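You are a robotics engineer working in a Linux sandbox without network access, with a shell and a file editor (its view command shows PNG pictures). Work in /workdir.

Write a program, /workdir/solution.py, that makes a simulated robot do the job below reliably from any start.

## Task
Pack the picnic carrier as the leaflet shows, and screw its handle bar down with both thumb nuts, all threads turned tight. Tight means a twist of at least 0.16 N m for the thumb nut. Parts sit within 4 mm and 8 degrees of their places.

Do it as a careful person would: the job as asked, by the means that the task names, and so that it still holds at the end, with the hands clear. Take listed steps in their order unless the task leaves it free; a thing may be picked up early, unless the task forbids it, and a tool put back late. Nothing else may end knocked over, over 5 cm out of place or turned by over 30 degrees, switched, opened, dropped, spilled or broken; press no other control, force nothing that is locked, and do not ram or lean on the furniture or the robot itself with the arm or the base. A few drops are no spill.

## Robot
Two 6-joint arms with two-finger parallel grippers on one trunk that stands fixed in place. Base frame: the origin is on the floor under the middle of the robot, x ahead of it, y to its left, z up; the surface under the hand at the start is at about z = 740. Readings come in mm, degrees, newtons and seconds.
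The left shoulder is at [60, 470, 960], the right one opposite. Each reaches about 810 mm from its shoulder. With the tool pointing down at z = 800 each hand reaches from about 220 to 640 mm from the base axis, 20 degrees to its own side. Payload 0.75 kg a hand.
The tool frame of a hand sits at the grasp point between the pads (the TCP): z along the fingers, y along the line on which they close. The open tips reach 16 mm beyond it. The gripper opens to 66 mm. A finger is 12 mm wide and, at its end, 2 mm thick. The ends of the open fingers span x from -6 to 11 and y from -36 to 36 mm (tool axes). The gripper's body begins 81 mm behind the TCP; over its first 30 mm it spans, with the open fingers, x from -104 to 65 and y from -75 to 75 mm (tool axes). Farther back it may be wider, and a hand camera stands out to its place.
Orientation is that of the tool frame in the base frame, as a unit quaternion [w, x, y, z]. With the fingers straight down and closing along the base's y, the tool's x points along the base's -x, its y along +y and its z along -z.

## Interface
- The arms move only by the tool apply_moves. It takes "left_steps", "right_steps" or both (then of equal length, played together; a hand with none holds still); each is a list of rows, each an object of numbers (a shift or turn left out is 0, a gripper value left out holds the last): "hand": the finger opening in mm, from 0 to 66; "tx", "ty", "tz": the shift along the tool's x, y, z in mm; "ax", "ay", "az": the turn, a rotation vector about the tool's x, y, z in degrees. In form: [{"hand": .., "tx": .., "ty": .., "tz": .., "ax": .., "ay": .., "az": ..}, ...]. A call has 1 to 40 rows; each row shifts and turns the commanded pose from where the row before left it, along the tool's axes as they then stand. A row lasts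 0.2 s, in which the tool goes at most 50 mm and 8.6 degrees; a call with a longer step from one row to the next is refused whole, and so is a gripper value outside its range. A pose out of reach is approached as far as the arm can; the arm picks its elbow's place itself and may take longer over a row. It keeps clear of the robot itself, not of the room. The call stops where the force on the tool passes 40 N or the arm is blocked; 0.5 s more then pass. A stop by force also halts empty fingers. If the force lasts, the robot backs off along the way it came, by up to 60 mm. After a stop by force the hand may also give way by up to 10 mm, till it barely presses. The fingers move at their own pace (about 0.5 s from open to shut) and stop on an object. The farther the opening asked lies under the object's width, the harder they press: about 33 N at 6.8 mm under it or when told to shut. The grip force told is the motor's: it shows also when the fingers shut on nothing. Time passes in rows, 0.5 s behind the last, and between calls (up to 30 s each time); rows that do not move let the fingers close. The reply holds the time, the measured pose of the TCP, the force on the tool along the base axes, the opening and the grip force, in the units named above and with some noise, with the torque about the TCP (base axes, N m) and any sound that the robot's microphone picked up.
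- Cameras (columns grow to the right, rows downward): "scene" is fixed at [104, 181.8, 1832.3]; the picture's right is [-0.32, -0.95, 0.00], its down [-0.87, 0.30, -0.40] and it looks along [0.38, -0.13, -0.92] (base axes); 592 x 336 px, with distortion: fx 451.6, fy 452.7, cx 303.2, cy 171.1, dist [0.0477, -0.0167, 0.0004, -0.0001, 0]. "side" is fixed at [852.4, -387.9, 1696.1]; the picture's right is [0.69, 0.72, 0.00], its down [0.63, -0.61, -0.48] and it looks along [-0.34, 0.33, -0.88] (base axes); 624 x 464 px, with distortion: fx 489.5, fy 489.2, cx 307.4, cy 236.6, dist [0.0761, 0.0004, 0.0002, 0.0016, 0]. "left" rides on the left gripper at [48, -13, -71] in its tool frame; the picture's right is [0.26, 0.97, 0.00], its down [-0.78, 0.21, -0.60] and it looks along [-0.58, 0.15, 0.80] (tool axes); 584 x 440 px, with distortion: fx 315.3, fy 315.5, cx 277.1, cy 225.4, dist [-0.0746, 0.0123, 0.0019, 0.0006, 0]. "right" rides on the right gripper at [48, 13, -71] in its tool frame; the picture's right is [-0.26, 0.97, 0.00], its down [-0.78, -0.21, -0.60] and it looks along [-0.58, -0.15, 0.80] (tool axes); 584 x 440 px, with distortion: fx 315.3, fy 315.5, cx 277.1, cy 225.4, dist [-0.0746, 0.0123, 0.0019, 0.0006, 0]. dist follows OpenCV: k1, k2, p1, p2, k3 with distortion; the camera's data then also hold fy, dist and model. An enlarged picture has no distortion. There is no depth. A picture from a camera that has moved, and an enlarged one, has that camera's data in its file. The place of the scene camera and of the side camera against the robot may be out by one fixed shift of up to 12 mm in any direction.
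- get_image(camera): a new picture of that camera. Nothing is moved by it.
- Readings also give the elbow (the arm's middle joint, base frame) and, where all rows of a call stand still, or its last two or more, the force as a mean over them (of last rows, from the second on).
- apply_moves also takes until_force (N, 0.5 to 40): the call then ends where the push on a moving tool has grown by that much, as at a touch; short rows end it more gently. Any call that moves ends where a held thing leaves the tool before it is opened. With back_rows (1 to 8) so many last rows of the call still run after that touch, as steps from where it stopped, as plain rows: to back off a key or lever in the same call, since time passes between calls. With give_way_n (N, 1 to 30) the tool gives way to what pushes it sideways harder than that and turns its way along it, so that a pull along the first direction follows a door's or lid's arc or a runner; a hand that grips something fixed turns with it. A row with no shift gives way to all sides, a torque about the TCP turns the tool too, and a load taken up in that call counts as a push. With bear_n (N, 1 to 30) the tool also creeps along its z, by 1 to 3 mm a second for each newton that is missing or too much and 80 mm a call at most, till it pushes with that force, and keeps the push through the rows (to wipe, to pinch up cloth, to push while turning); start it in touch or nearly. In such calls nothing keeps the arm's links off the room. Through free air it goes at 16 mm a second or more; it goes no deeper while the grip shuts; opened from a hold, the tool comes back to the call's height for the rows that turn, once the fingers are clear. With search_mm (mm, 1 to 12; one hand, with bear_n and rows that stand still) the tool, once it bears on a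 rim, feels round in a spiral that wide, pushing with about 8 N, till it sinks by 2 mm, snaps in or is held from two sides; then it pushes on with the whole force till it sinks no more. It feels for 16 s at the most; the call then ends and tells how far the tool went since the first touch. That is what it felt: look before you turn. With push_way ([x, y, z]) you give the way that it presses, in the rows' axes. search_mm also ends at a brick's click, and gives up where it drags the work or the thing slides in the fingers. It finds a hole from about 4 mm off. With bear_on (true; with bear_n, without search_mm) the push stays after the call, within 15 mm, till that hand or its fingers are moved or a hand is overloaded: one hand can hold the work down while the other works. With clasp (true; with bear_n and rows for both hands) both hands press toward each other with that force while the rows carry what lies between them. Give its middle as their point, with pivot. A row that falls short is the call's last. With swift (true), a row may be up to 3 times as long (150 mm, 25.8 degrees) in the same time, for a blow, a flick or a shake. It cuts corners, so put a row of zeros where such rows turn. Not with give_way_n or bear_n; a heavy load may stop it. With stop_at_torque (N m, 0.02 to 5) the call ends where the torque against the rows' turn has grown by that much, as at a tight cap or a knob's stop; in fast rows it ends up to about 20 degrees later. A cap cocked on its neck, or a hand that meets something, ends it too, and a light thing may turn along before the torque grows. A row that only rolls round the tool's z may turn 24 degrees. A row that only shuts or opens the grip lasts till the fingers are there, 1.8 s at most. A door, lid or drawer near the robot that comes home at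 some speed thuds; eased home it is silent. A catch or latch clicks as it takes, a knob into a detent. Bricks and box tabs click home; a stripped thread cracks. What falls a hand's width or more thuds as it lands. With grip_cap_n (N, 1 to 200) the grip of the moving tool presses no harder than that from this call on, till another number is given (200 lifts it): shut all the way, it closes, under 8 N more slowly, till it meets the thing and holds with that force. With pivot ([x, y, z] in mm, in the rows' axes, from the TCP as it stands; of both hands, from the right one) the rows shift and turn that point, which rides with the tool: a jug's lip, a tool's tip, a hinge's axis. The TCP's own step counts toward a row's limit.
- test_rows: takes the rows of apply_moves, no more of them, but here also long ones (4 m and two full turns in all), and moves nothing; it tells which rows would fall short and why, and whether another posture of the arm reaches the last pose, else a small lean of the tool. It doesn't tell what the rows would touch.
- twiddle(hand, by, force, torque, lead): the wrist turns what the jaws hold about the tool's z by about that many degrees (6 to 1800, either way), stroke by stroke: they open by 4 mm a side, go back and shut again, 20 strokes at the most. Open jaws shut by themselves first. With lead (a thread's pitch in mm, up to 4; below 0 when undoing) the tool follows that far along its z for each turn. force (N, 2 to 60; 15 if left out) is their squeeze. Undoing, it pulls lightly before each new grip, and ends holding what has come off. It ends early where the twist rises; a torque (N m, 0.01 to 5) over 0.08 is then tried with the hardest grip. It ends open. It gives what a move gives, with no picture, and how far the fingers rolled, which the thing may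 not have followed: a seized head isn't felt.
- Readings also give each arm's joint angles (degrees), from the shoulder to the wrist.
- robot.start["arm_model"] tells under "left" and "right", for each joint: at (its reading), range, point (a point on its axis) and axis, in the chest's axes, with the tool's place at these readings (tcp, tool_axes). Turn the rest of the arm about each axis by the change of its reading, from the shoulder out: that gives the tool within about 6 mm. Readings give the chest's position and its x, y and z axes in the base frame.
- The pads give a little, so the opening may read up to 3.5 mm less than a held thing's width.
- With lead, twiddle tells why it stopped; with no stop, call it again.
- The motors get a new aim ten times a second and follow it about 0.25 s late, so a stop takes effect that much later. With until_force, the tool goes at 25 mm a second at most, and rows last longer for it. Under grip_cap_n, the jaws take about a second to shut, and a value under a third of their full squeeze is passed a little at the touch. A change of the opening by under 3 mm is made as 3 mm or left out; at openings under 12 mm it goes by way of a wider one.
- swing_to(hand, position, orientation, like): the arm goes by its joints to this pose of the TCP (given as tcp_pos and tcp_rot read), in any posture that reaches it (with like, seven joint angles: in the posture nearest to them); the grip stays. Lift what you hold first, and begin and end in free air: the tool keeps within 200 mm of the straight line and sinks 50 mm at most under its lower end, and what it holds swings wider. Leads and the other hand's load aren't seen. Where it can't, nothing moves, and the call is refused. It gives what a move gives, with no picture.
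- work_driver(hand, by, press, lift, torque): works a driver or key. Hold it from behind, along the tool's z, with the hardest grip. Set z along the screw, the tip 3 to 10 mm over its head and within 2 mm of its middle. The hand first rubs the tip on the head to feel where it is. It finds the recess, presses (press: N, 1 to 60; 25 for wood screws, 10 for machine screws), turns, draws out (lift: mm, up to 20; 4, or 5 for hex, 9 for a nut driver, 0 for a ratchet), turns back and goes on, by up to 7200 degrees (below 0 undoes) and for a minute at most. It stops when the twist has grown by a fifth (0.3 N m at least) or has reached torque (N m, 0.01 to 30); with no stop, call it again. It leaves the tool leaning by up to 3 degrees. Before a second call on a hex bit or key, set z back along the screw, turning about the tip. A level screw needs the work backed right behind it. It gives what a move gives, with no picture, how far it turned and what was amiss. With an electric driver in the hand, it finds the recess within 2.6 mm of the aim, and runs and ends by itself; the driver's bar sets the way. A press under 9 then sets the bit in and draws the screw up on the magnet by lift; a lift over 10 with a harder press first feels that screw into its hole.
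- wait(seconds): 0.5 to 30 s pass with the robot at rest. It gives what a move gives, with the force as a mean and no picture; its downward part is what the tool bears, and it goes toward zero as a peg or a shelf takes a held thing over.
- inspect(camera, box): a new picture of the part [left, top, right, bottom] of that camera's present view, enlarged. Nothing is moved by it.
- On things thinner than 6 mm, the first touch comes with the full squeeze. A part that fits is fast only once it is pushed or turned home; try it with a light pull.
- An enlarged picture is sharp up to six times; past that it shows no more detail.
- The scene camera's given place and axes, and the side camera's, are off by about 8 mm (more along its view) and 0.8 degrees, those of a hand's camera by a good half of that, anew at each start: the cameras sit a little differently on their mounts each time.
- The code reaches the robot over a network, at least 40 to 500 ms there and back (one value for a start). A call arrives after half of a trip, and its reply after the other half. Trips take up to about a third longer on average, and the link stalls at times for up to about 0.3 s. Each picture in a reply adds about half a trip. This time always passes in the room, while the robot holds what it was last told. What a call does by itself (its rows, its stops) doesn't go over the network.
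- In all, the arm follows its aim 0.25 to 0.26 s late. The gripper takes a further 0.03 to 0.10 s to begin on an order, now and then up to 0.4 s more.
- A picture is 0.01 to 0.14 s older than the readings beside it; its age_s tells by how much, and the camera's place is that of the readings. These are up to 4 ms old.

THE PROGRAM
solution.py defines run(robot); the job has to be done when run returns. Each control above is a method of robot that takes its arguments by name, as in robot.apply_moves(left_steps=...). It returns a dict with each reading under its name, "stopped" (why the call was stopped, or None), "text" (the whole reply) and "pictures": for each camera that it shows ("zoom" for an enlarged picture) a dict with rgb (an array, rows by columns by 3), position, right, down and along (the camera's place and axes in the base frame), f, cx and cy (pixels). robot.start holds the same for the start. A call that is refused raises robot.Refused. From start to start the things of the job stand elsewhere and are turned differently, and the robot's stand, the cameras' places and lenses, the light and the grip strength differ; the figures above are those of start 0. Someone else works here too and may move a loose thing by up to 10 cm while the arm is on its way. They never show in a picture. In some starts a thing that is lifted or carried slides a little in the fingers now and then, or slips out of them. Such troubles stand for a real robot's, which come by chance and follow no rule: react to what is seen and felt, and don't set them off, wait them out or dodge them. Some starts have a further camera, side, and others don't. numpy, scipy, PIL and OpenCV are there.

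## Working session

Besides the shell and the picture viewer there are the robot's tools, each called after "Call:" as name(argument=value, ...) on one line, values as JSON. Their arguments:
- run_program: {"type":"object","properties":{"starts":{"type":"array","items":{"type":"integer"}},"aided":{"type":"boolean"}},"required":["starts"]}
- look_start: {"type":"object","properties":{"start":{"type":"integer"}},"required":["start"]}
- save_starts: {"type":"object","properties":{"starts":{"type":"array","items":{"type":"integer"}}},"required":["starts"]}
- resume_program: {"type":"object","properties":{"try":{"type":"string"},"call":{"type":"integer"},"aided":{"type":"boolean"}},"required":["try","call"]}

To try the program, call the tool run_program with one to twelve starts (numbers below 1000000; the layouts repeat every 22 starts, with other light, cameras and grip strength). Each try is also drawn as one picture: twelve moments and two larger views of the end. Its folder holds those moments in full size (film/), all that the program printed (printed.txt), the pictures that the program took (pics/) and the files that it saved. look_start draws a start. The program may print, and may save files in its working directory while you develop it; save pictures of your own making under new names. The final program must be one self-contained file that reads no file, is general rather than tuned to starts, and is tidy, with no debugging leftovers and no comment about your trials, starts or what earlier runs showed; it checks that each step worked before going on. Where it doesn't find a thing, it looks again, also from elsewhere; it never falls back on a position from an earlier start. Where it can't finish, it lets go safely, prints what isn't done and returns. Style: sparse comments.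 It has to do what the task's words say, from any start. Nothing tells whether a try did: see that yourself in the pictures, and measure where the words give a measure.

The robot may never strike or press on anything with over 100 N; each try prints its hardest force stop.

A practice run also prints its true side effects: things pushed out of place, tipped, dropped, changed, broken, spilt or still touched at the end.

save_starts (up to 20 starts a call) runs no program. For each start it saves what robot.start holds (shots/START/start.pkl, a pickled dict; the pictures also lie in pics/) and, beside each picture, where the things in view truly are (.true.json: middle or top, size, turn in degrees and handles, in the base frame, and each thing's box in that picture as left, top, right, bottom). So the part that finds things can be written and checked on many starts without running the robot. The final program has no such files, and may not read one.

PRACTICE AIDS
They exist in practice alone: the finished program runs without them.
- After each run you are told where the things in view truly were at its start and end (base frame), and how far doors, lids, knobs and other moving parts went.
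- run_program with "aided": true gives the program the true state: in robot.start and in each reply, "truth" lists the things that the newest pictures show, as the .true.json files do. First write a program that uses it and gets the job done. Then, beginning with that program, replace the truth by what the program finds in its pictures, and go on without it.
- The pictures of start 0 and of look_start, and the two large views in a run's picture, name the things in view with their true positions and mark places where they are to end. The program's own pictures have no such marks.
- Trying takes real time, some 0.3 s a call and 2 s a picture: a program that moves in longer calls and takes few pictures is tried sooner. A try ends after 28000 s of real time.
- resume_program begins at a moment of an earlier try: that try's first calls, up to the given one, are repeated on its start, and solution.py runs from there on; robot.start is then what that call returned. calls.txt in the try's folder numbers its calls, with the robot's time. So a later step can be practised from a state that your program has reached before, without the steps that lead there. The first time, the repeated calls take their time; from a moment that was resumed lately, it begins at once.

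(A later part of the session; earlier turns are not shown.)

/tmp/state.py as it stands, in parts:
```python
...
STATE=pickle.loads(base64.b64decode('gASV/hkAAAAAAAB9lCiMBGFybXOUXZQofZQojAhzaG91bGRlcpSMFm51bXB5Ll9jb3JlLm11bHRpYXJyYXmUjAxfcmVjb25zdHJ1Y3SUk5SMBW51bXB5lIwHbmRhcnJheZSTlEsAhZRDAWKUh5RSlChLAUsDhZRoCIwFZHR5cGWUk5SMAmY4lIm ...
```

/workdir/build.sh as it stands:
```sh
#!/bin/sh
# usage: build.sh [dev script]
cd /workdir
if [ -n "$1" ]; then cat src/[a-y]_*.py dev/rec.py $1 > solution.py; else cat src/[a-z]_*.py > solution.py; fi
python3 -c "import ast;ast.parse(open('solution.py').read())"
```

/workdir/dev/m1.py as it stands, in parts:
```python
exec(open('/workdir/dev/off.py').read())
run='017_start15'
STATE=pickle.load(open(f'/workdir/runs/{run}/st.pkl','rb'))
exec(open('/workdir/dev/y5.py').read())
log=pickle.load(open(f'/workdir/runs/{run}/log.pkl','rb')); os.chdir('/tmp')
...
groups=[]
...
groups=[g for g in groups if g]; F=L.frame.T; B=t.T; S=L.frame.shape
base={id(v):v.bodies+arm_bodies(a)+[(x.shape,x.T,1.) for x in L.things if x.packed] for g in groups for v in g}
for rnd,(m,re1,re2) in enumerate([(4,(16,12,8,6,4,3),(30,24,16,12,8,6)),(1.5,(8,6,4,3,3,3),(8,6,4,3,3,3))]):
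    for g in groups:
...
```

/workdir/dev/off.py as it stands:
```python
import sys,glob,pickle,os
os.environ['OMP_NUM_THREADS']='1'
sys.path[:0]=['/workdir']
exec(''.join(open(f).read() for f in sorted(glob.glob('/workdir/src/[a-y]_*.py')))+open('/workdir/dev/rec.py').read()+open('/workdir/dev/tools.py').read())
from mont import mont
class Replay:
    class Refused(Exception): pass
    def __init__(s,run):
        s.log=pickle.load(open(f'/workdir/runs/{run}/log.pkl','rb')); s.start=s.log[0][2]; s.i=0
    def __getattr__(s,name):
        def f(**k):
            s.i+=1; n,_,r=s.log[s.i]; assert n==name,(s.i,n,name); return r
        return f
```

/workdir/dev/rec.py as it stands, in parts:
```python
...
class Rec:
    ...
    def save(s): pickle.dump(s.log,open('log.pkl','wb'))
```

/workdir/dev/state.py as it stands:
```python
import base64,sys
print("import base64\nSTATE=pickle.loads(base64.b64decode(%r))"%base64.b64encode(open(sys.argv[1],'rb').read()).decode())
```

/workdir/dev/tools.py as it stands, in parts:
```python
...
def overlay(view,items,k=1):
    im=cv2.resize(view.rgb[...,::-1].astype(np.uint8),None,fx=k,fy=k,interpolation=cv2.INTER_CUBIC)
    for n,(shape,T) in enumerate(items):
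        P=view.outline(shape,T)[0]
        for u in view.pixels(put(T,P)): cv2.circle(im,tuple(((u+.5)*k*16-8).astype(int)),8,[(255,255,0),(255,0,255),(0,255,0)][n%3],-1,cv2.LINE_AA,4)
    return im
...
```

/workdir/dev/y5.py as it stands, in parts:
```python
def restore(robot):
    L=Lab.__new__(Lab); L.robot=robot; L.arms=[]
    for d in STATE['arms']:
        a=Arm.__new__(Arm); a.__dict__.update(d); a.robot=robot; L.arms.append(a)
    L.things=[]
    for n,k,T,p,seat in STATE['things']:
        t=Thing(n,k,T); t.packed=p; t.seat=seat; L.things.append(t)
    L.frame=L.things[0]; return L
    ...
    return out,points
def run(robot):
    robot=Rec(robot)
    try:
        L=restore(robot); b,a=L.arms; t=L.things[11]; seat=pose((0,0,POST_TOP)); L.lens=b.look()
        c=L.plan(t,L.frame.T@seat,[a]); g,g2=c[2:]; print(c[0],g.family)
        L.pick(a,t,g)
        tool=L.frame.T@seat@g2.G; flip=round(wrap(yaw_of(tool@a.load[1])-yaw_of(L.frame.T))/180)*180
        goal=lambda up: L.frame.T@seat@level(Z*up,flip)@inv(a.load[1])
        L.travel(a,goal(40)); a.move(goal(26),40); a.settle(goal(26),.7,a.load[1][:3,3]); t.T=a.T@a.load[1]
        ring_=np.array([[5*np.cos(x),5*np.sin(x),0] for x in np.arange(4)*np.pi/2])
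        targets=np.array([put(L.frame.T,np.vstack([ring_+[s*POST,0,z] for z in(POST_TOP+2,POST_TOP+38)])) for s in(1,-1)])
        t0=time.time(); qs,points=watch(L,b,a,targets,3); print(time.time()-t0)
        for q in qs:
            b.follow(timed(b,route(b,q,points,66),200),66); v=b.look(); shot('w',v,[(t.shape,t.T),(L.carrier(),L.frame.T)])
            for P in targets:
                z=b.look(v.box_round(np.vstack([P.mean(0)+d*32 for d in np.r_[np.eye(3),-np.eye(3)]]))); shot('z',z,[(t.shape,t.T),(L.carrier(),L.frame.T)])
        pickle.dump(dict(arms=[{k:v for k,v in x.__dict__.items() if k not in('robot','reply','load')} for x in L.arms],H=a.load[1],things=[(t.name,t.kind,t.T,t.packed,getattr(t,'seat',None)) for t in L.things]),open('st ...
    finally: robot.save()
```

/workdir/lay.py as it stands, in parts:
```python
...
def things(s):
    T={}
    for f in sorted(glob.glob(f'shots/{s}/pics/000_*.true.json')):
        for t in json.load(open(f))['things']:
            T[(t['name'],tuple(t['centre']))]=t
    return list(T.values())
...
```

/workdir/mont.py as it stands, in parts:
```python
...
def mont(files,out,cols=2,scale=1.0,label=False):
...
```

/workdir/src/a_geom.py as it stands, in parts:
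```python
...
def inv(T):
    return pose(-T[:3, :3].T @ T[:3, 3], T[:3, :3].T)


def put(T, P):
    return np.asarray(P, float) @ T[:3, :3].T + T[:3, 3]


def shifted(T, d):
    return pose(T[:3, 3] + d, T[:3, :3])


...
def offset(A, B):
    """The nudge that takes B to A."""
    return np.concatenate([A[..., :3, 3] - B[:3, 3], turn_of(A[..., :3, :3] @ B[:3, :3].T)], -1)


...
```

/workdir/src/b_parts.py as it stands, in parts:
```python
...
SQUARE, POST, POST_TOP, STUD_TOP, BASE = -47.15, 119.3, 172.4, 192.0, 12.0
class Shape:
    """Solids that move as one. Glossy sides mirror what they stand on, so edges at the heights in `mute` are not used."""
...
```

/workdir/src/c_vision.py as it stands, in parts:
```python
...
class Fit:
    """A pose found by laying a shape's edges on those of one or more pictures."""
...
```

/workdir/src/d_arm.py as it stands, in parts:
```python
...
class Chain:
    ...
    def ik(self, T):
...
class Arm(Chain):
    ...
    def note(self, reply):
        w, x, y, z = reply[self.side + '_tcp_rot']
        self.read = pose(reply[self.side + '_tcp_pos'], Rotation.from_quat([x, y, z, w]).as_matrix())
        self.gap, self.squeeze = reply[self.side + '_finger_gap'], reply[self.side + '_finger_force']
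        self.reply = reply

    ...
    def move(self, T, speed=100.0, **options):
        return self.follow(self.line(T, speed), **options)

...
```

View /tmp/m.png

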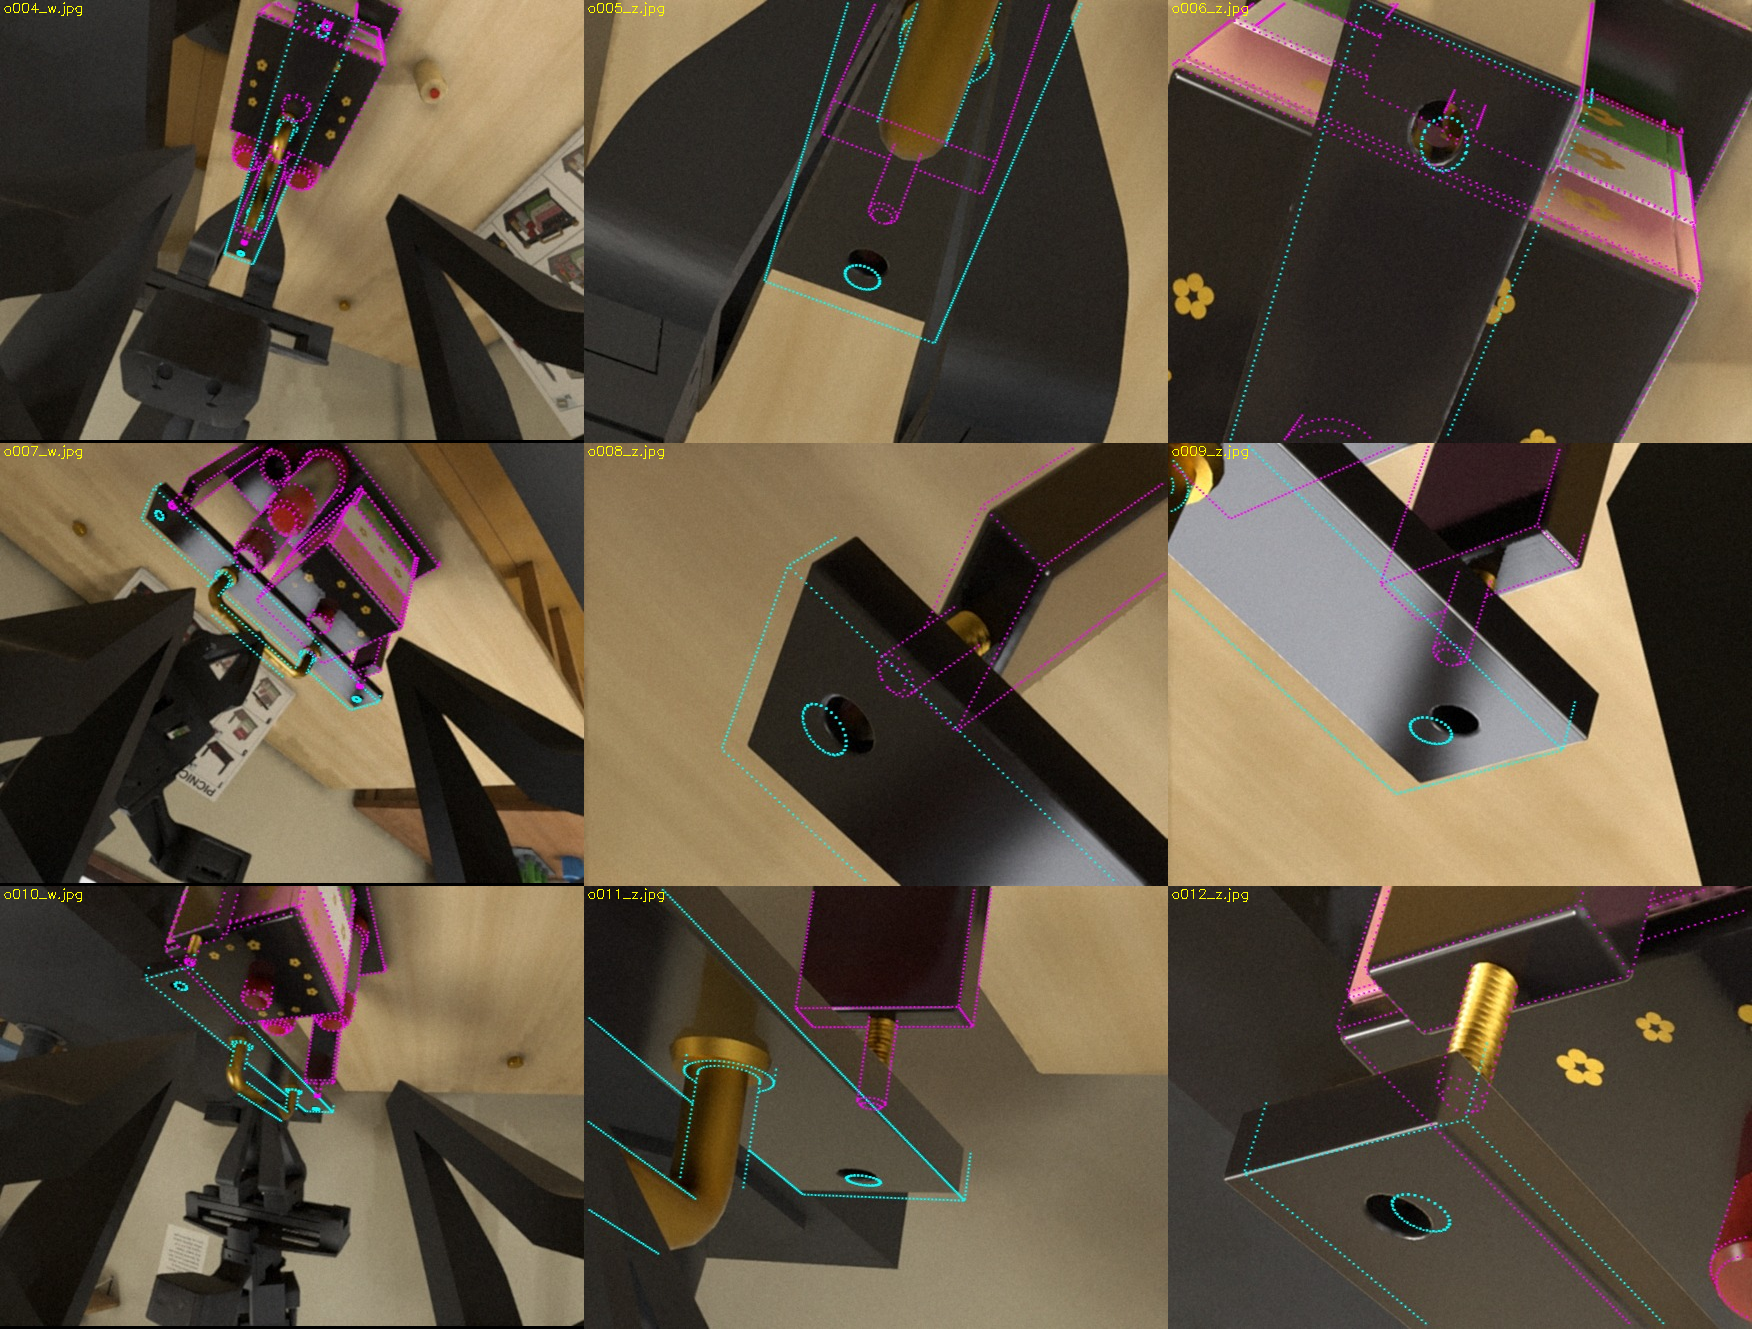

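```bash
cd /workdir && sed -i "s/^run='017_start15'/RUN='017_start15'/; s/{run}/{RUN}/g" dev/m1.py && time python3 dev/m1.py
```

```text
0.78 94 [ 0.35 -0.09 -1.09 -0.03  0.02 -0.1 ] [0.79 0.45 2.42 0.37 0.23 0.33]
0.44 433 [-0.47  1.06 -0.3   0.05  0.17  0.1 ] [0.47 0.33 0.2  0.15 0.17 0.12]
0.55 334 [-0.33 -0.2   0.3  -0.04  0.12 -0.1 ] [0.52 0.51 0.27 0.07 0.18 0.07]
bar 0.33 2633 [-2.1   1.15 -0.47  0.53  0.39  0.12] [0.04 0.03 0.03 0.01 0.09 0.01]
holes [-120.65   -3.22  198.62  117.93   -1.08  196.  ]
(0, 1) [-120.57   -3.27  198.38  118.01   -1.34  195.82] [0.07 0.04 0.09 0.04 0.18 0.03]
(0, 2) [-120.71   -3.14  198.73  117.86   -0.82  196.15] [0.05 0.05 0.04 0.02 0.12 0.02]
(1, 2) [-120.62   -3.26  198.63  117.95   -0.99  196.04] [0.06 0.04 0.04 0.02 0.12 0.03]
(0,) [-120.84   -3.18  199.47  117.71    0.03  195.93] [0.08 0.12 0.31 0.11 0.21 0.03]
(1,) [-120.55   -3.64  198.91  118.02   -1.36  195.79] [0.11 0.1  0.11 0.11 0.25 0.11]
(2,) [-120.86   -2.91  198.88  117.72   -0.78  196.2 ] [0.24 0.29 0.18 0.06 0.13 0.08]
0.79 106 [ 0.04 -0.03 -0.84  0.01 -0.08 -0.05] [0.8  0.45 2.3  0.37 0.21 0.33]
0.46 455 [-0.42 -0.22  0.06 -0.1   0.12 -0.06] [0.45 0.33 0.2  0.15 0.16 0.12]
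0.56 390 [-0.05  0.02  0.03 -0.    0.02 -0.01] [0.5  0.49 0.26 0.07 0.17 0.07]
bar 0.33 2653 [-1.99  1.15 -0.4   0.53  0.26  0.15] [0.05 0.03 0.03 0.02 0.11 0.02]
holes [-120.64   -3.18  198.68  117.94   -0.9   196.08]
(0, 1) [-120.57   -3.36  198.49  118.01   -1.39  195.87] [0.08 0.04 0.1  0.04 0.19 0.03]
(0, 2) [-120.7    -3.13  198.73  117.88   -0.8   196.16] [0.05 0.05 0.04 0.02 0.12 0.02]
(1, 2) [-120.61   -3.24  198.65  117.96   -0.95  196.04] [0.06 0.04 0.04 0.02 0.12 0.02]
(0,) [-120.33   -3.39  197.5   118.24    0.27  196.33] [0.09 0.14 0.38 0.13 0.24 0.03]
(1,) [-120.45   -3.75  199.02  118.11   -1.25  195.59] [0.11 0.1  0.11 0.11 0.26 0.11]
(2,) [-120.83   -2.96  198.86  117.74   -0.79  196.17] [0.25 0.3  0.18 0.06 0.13 0.08]
real	0m2.657s
user	0m2.591s
sys	0m0.046s
```

View /tmp/m.png

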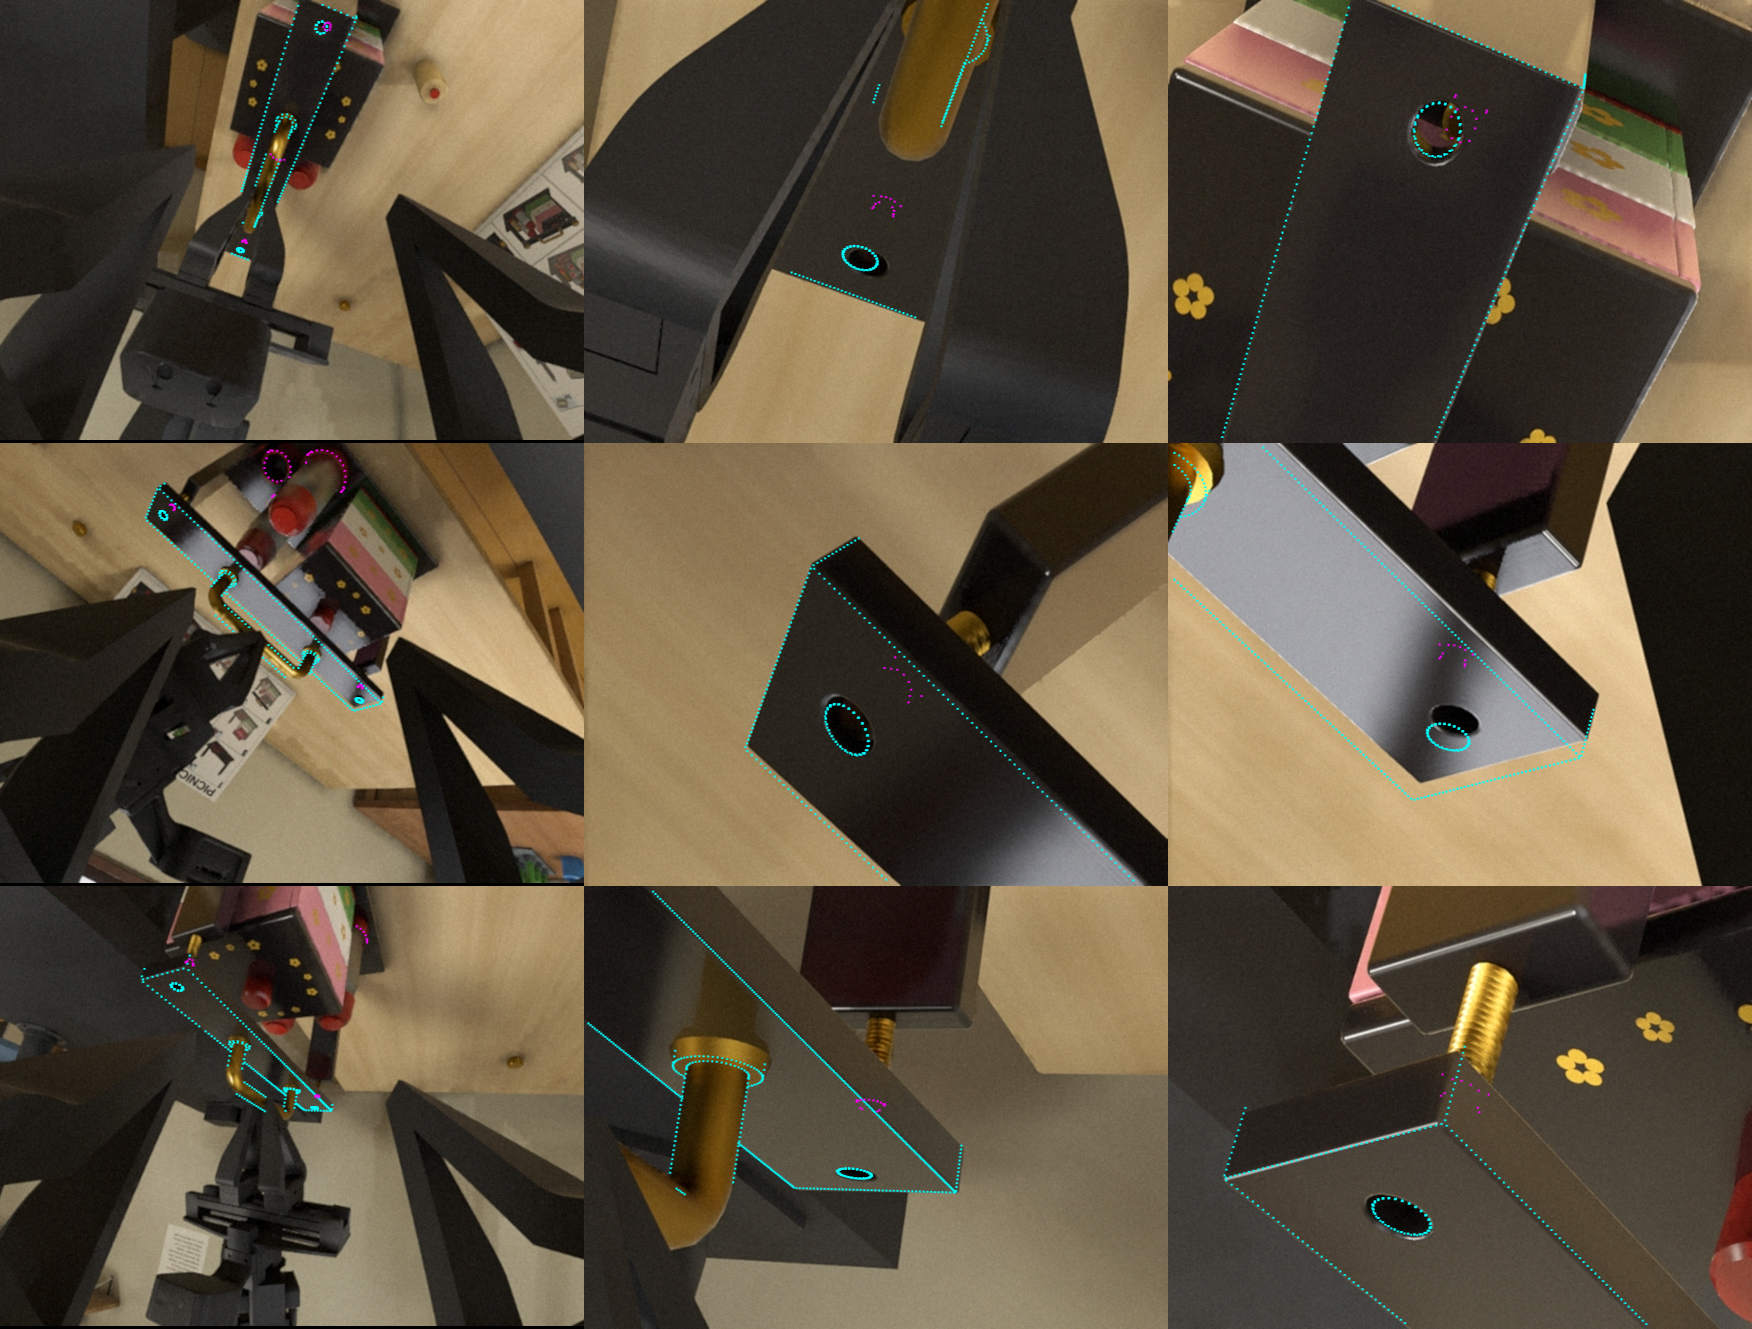

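```bash
cd /workdir && python3 - <<'EOF'
s=open('dev/m1.py').read()
a=s.index('for rnd,')
s=s[:a]+'''def half(v):
    v.rgb=cv2.resize(v.rgb,None,fx=.5,fy=.5,interpolation=cv2.INTER_AREA); v.size=np.array(v.rgb.shape[1::-1]); v.f=v.f/2; v.middle=(v.middle+.5)/2-.5
for g in groups:
    print([v.f[0] for v in g])
    for v in g[1:]: half(v)
BS=Shape(t.shape.solids,[((3,5),10.5)])
for g in groups:
    for v in g: v.bodies=base[id(v)]
f=Fit([(g[0],BS) for g in groups],B,np.array([3,3,3,2,2,2]),t.T,(10,8,6,4,3,2)); B=f.T; print('bar',round(f.score,2),f.count,offset(B,t.T),f.spread);print('holes',put(inv(F)@B,[[POST,0,0],[-POST,0,0]]).ravel())
for rnd,(m,re1,re2) in enumerate([(2,(8,6,4,3,2,2),(8,6,4,3,2,2)),(1.,(4,3,2),(4,3,2))]):
    for g in groups:
        for v in g: v.bodies=base[id(v)]+[(t.shape,B,m)]
        f=Fit([(v,S) for v in g],F,np.array([3,3,3,.4,.4,.4]),None,re1); print(round(f.score,2),f.count,offset(f.T,F),f.spread)
        for v in g: v.T=F@inv(f.T)@v.T; v.bodies=base[id(v)]+[(S,F,1.)]
    f=Fit([(v,BS) for g in groups for v in g],B,np.array([3,3,3,2,2,2]),t.T,re2); B=f.T; print('bar',round(f.score,2),f.count,offset(B,t.T),f.spread)
    print('holes',put(inv(F)@B,[[POST,0,0],[-POST,0,0]]).ravel())
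    for sub in ((0,1),(0,2),(1,2),(0,),(1,),(2,)):
        f=Fit([(v,BS) for i in sub for v in groups[i]],B,np.array([3,3,3,2,2,2]),t.T,(6,4,3)); print(sub,round(f.score,2),put(inv(F)@f.T,[[POST,0,0],[-POST,0,0]]).ravel(),f.spread)
for g in groups:
    for v in g: v.bodies=base[id(v)]+[(S,F,-.15),(BS,B,-.15)]
mont([overlay(v,[(BS,B),(S,F)],1+(i>0)) for g in groups for i,v in enumerate(g)],'/tmp/m.png',3)
'''
open('dev/m1.py','w').write(s)
EOF
python3 dev/m1.py
```

```text
[np.float64(315.3), np.float64(1867.0), np.float64(1266.8)]
[np.float64(315.3), np.float64(1707.6), np.float64(1863.4)]
[np.float64(315.3), np.float64(1885.0), np.float64(1467.5)]
bar 0.39 987 [-2.98  1.28 -0.56  0.48  0.14  0.03] [0.3  0.27 0.21 0.13 0.77 0.14]
holes [-120.78   -3.92  198.4   117.8    -2.14  196.03]
0.76 60 [ 0.26 -0.08 -0.4  -0.03  0.1  -0.05] [0.92 0.6  2.78 0.36 0.25 0.36]
0.51 329 [-0.49  0.55 -0.25 -0.18  0.1   0.02] [0.53 0.45 0.4  0.21 0.21 0.19]
0.61 253 [-0.47 -0.17 -0.3   0.05  0.09 -0.05] [0.7  0.98 0.55 0.14 0.23 0.14]
bar 0.37 2344 [-3.36  1.01 -0.66  0.42  0.38  0.34] [0.09 0.09 0.06 0.03 0.22 0.04]
holes [-120.51   -4.93  198.2   118.06   -1.89  196.04]
(0, 1) 0.57 [-119.99   -3.63  195.66  118.58   -0.19  194.53] [0.1  0.08 0.08 0.05 0.21 0.05]
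(0, 2) 0.46 [-121.     -3.85  198.97  117.57   -0.31  197.19] [0.11 0.12 0.09 0.04 0.22 0.05]
(1, 2) 0.41 [-120.17   -5.23  197.94  118.4    -1.93  196.09] [0.09 0.11 0.06 0.03 0.22 0.04]
(0,) 0.56 [-120.33   -3.78  196.21  118.24   -0.25  194.81] [0.17 0.32 0.8  0.28 0.46 0.06]
(1,) 0.6 [-119.91   -3.81  195.86  118.66   -0.22  194.53] [0.18 0.15 0.16 0.14 0.25 0.15]
(2,) 0.53 [-119.08   -6.31  196.92  119.46   -1.23  196.55] [0.51 0.62 0.4  0.12 0.28 0.14]
0.79 88 [-0.09 -0.02 -0.3   0.04  0.01 -0.02] [0.9  0.59 2.75 0.31 0.21 0.36]
0.53 347 [-0.15 -0.14  0.04 -0.06  0.05 -0.02] [0.51 0.44 0.39 0.2  0.21 0.19]
0.62 271 [-0.11  0.08  0.04  0.01  0.06 -0.01] [0.65 0.96 0.54 0.14 0.22 0.13]
bar 0.37 2335 [-3.43  0.98 -0.69  0.43  0.34  0.31] [0.09 0.09 0.06 0.03 0.22 0.04]
holes [-120.48   -4.96  198.18  118.09   -2.01  195.99]
(0, 1) 0.55 [-119.96   -3.59  195.61  118.62   -0.28  194.54] [0.11 0.08 0.09 0.06 0.23 0.05]
(0, 2) 0.45 [-121.05   -3.78  199.02  117.51   -0.37  197.18] [0.11 0.12 0.09 0.04 0.23 0.05]
(1, 2) 0.45 [-119.91   -5.61  197.64  118.66   -2.01  196.04] [0.08 0.11 0.05 0.03 0.19 0.03]
(0,) 0.55 [-120.46   -3.76  196.4   118.11   -0.14  195.18] [0.17 0.32 0.81 0.28 0.48 0.06]
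(1,) 0.6 [-119.84   -3.89  195.94  118.72   -0.22  194.37] [0.18 0.15 0.16 0.14 0.25 0.15]
(2,) 0.53 [-119.05   -6.38  196.87  119.49   -1.29  196.54] [0.52 0.63 0.41 0.12 0.28 0.14]
```

View /tmp/m.png

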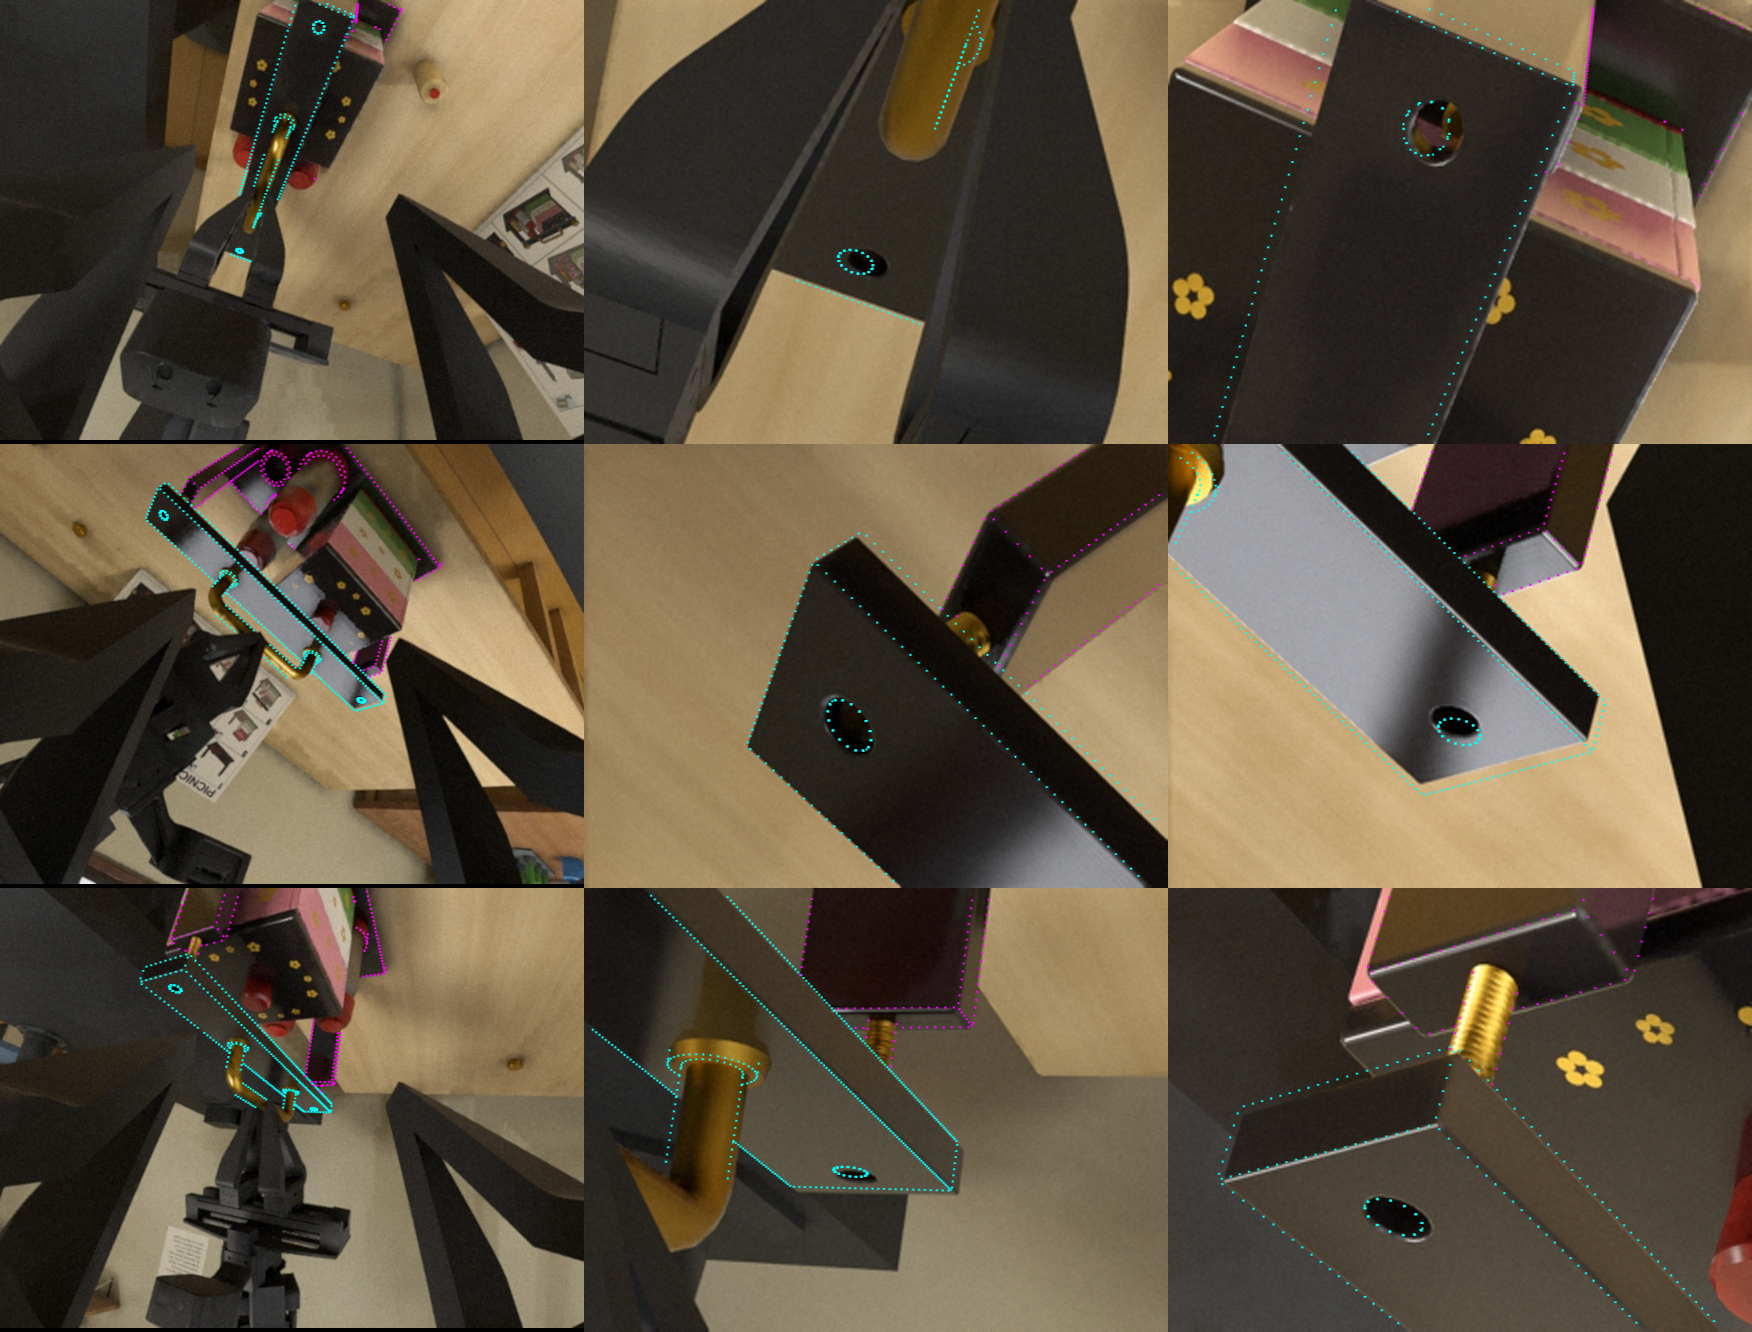

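```bash
cd /workdir && cat >> dev/m1.py <<'EOF'
for n,k,r in log[-16:]:
    if 'right_tcp_pos' in r: print(n,list(k),r['right_tcp_pos'],r['right_tcp_rot'],r['right_finger_gap'])
for g in groups:
    for v in g: v.bodies=base[id(v)]+[(S,F,1.)]
B=Fit([(v,BS) for i in (0,1) for v in groups[i]],B,np.array([3,3,3,2,2,2]),t.T,(8,6,4,3,2,2)).T
print(offset(B,t.T))
for sub in ((0,1),(0,1,2),(2,)):
    f=Fit([(v,BS) for i in sub for v in groups[i]],B,np.array([3,3,3,2,2,2]),t.T,(4,3,2)); print(sub,round(f.score,2),put(inv(F)@f.T,[[POST,0,0],[-POST,0,0]]).ravel(),f.spread)
for g in groups:
    for v in g: v.bodies=base[id(v)]+[(S,F,-.15),(BS,B,-.15)]
mont([overlay(v,[(BS,B),(S,F)],2) for g in groups for i,v in enumerate(g) if i],'/tmp/m.png',3)
EOF
python3 dev/m1.py | tail -12
```

```text
(2,) 0.53 [-119.05   -6.38  196.87  119.49   -1.29  196.54] [0.52 0.63 0.41 0.12 0.28 0.14]
apply_moves ['right_steps'] [353.5, 38.6, 991.3] [0.118, -0.686, 0.705, 0.138] 10.1
apply_moves ['right_steps'] [353.0, 38.2, 992.2] [0.119, -0.686, 0.705, 0.138] 10.1
apply_moves ['right_steps'] [351.4, 38.4, 993.0] [0.12, -0.689, 0.701, 0.141] 10.1
apply_moves ['left_steps'] [351.0, 38.3, 993.3] [0.12, -0.689, 0.7, 0.141] 10.1
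apply_moves ['left_steps'] [350.5, 37.9, 994.3] [0.12, -0.689, 0.701, 0.141] 10.1
apply_moves ['left_steps'] [349.6, 38.1, 995.6] [0.121, -0.69, 0.7, 0.141] 10.1
apply_moves ['left_steps'] [349.5, 38.1, 995.8] [0.121, -0.69, 0.7, 0.141] 10.1
[-1.77  0.55 -2.57  0.08  0.05  0.47]
(0, 1) 0.55 [-120.04   -3.64  195.57  118.53   -0.    194.86] [0.12 0.09 0.1  0.06 0.26 0.05]
(0, 1, 2) 0.36 [-120.07   -3.62  195.53  118.5    -0.04  194.89] [0.11 0.08 0.08 0.05 0.25 0.05]
(2,) 0.15 [-121.35   -2.02  196.51  117.24   -0.08  195.75] [0.83 0.99 0.64 0.22 0.8  0.27]
```

View /tmp/m.png

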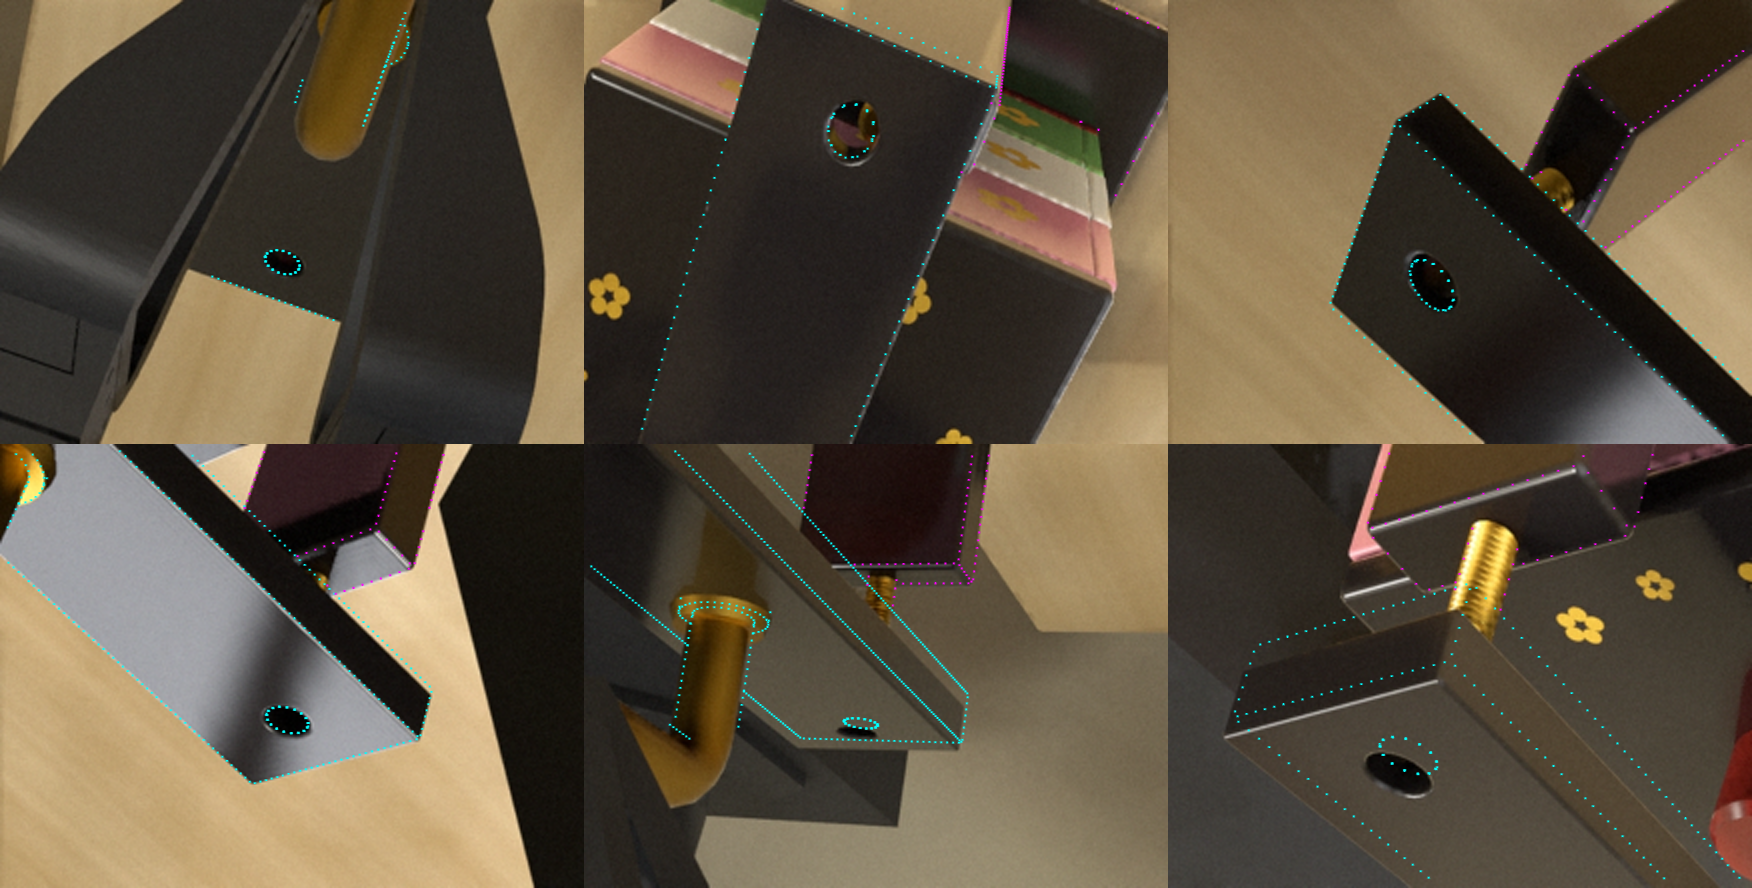

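```bash
cd /workdir && python3 - <<'EOF'
s=open('dev/y5.py').read()
open('dev/labx.py','w').write(s[:s.index('def run(')])
EOF
cat > dev/y6.py <<'EOF'
def run(robot):
    robot=Rec(robot)
    try:
        L=restore(robot); b,a=L.arms; t=L.things[11]; a.load=(t,STATE['H']); a.note(robot.start)
        T0=a.T
        def show(tag): print(tag,round(a.reply['time'],1),offset(a.T,T0)[:3],'q-aim',a.q-a.ik(a.aim))
        show('0')
        for d in ((0,0,10),(0,0,0),(8,0,0),(0,0,0)):
            a.move(shifted(T0,np.array(d,float)),30,learn=False); show(str(d))
            for w in (1,2,4):
                a.note(robot.wait(seconds=w)); show('  wait')
            for k in range(2):
                a.note(robot.apply_moves(left_steps=[{'tz':-1}]*10)); show('  other')
            for k in range(2):
                a.note(robot.apply_moves(right_steps=[{'tz':0}]*10)); show('  zero')
    finally: robot.save()
EOF
python3 dev/state.py runs/017_start15/st.pkl > /tmp/state.py && ./build.sh "dev/tools.py /tmp/state.py dev/labx.py dev/y6.py"; tail -1 runs/017_start15/calls.txt
```

```text
329 458.8 s inspect
```

Call:
resume_program(try="017_start15", call=329)

```text
start 15: the program ran to its end; ended at 542 s after 32 calls; force stops 0; side effects: picnic bar is still touched; picture: runs/018_start15/film.png
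truly, at the start (base frame, mm): carrier frame middle [352.0, 39.0, 836.0], turned -90.0 degrees; green tier middle [623.0, 435.0, 763.0], turned 158.0 degrees; white tier middle [369.0, 450.0, 763.0], turned -79.0 degrees; pink tier middle [469.0, 261.0, 763.0], turned -106.0 degrees; cross divider middle [367.0, -155.0, 755.0], turned -90.0 degrees; tier lid middle [319.0, 268.0, 754.0], turned -90.0 degrees; sake flask middle [504.0, -82.0, 798.0], turned 88.0 degrees; sake cup middle [510.0, -199.0, 754.0], turned 10.0 degrees; sake flask middle [597.0, 140.0, 798.0], turned 125.0 degrees; sake cup middle [376.0, -267.0, 754.0], turned -105.0 degrees; spice shaker middle [481.0, 118.0, 780.0], turned 58.0 degrees; handle bar middle [409.0, -443.0, 765.0], turned 47.0 degrees; thumb nut middle [742.0, -277.0, 748.0], turned 45.0 degrees; thumb nut middle [622.0, -385.0, 748.0], turned -4.0 degrees
truly, at the end (base frame, mm): carrier frame middle [352.0, 39.0, 836.0], turned -90.0 degrees; green tier middle [352.0, 86.0, 778.0], turned -180.0 degrees; white tier middle [352.0, 85.0, 820.0], turned -90.0 degrees; pink tier middle [352.0, 85.0, 862.0], turned 180.0 degrees; tier lid middle [352.0, 85.0, 895.0], turned -90.0 degrees; sake flask middle [319.0, -8.0, 812.0], turned -105.0 degrees; sake cup middle [321.0, -7.0, 864.0], turned 48.0 degrees; sake flask middle [385.0, -9.0, 812.0], turned -180.0 degrees; sake cup middle [385.0, -7.0, 864.0], turned -43.0 degrees; spice shaker middle [481.0, 118.0, 780.0], turned 58.0 degrees; handle bar middle [347.0, 38.0, 968.0], turned 91.0 degrees; thumb nut middle [742.0, -277.0, 748.0], turned 45.0 degrees; thumb nut middle [622.0, -385.0, 748.0], turned -4.0 degrees; leaflet middle [794.0, 73.0, 873.0], turned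 -87.0 degrees
5  1.99  0.38 -0.26  0.22  0.34]
(0, 0, 10) 460.0 [-0.98 -0.98  7.2 ] q-aim [-0.21  0.94  1.52  0.   -0.28 -0.45]
  wait 461.6 [-0.98 -0.77  7.6 ] q-aim [-0.23  0.86  1.62  0.1  -0.42 -0.49]
  wait 464.2 [-0.98 -0.27  8.2 ] q-aim [-0.16  1.02  1.2  -0.05 -0.17 -0.35]
  wait 468.9 [-0.98  0.13  8.59] q-aim [-0.17  1.    1.21  0.05 -0.28 -0.37]
  other 471.5 [-0.98  0.34  8.79] q-aim [-0.16  1.05  1.07  0.04 -0.2  -0.34]
  other 474.1 [-1.08  0.44  8.99] q-aim [-0.15  1.06  1.02  0.06 -0.17 -0.41]
  zero 476.8 [-1.08  0.64  9.09] q-aim [-0.14  1.12  0.9   0.05 -0.11 -0.38]
  zero 479.4 [-1.18  0.64  9.19] q-aim [-0.13  1.1   0.91  0.05 -0.11 -0.37]
(0, 0, 0) 480.9 [-1.4  -0.81 -0.9 ] q-aim [ 0.41  2.12  0.81 -0.05 -0.21  0.31]
  wait 482.5 [-1.29 -0.91 -0.49] q-aim [ 0.43  2.14  0.68 -0.18 -0.09  0.37]
  wait 485.1 [-0.9  -0.91  0.  ] q-aim [ 0.37  2.08  0.72 -0.07 -0.19  0.28]
  wait 489.7 [-0.6 -1.2  0.7] q-aim [ 0.32  2.06  0.61 -0.06 -0.06  0.27]
  other 492.4 [-0.5  -1.3   1.21] q-aim [ 0.36  1.97  0.67 -0.21 -0.13  0.31]
  other 495.0 [-0.3  -1.6   1.81] q-aim [ 0.32  1.94  0.61 -0.21 -0.04  0.3 ]
  zero 497.7 [-0.09 -1.69  2.21] q-aim [ 0.3   1.96  0.51 -0.2   0.05  0.29]
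  zero 500.3 [-0.09 -1.69  2.31] q-aim [ 0.3   1.96  0.49 -0.2   0.07  0.3 ]
(8, 0, 0) 501.5 [ 7.29 -1.15  1.62] q-aim [ 0.42  0.52  1.49 -0.44 -0.35  0.31]
  wait 503.1 [ 7.49 -1.05  1.72] q-aim [ 0.41  0.58  1.36 -0.44 -0.28  0.31]
  wait 505.8 [ 7.89 -0.95  1.62] q-aim [ 0.38  0.68  1.22 -0.43 -0.22  0.29]
  wait 510.4 [ 8.39 -0.84  1.72] q-aim [ 0.35  0.67  1.22 -0.45 -0.33  0.25]
  other 513.0 [ 8.69 -0.74  2.02] q-aim [ 0.33  0.76  1.01 -0.45 -0.21  0.26]
  other 515.7 [ 8.89 -0.74  2.02] q-aim [ 0.32  0.79  0.95 -0.44 -0.18  0.25]
  zero 518.3 [ 9.09 -0.74  1.92] q-aim [ 0.3   0.83  0.91 -0.44 -0.17  0.23]
  zero 520.9 [ 9.29 -0.84  1.62] q-aim [ 0.27  0.83  0.96 -0.43 -0.21  0.2 ]
(0, 0, 0) 522.2 [-0.1 -0.5  0. ] q-aim [-0.25  2.51 -0.06 -0.16  0.37 -0.2 ]
  wait 523.8 [-0.4 -0.7  0.1] q-aim [-0.24  2.41  0.09 -0.16  0.31 -0.2 ]
  wait 526.4 [-0.7  -0.61  0.2 ] q-aim [-0.2   2.39  0.11 -0.17  0.31 -0.17]
  wait 531.1 [-1.09 -0.71  0.7 ] q-aim [-0.17  2.3   0.16 -0.18  0.33 -0.13]
  other 533.7 [-1.3 -0.7  1.3] q-aim [-0.13  2.06  0.5  -0.23  0.   -0.14]
  other 536.3 [-1.5 -0.7  1.6] q-aim [-0.12  2.03  0.49 -0.23  0.03 -0.11]
  zero 539.0 [-1.5 -1.   2. ] q-aim [-0.14  1.97  0.53 -0.23  0.06 -0.12]
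  zero 541.6 [-1.69 -1.    2.3 ] q-aim [-0.12  1.94  0.53 -0.24  0.1  -0.1 ]
```

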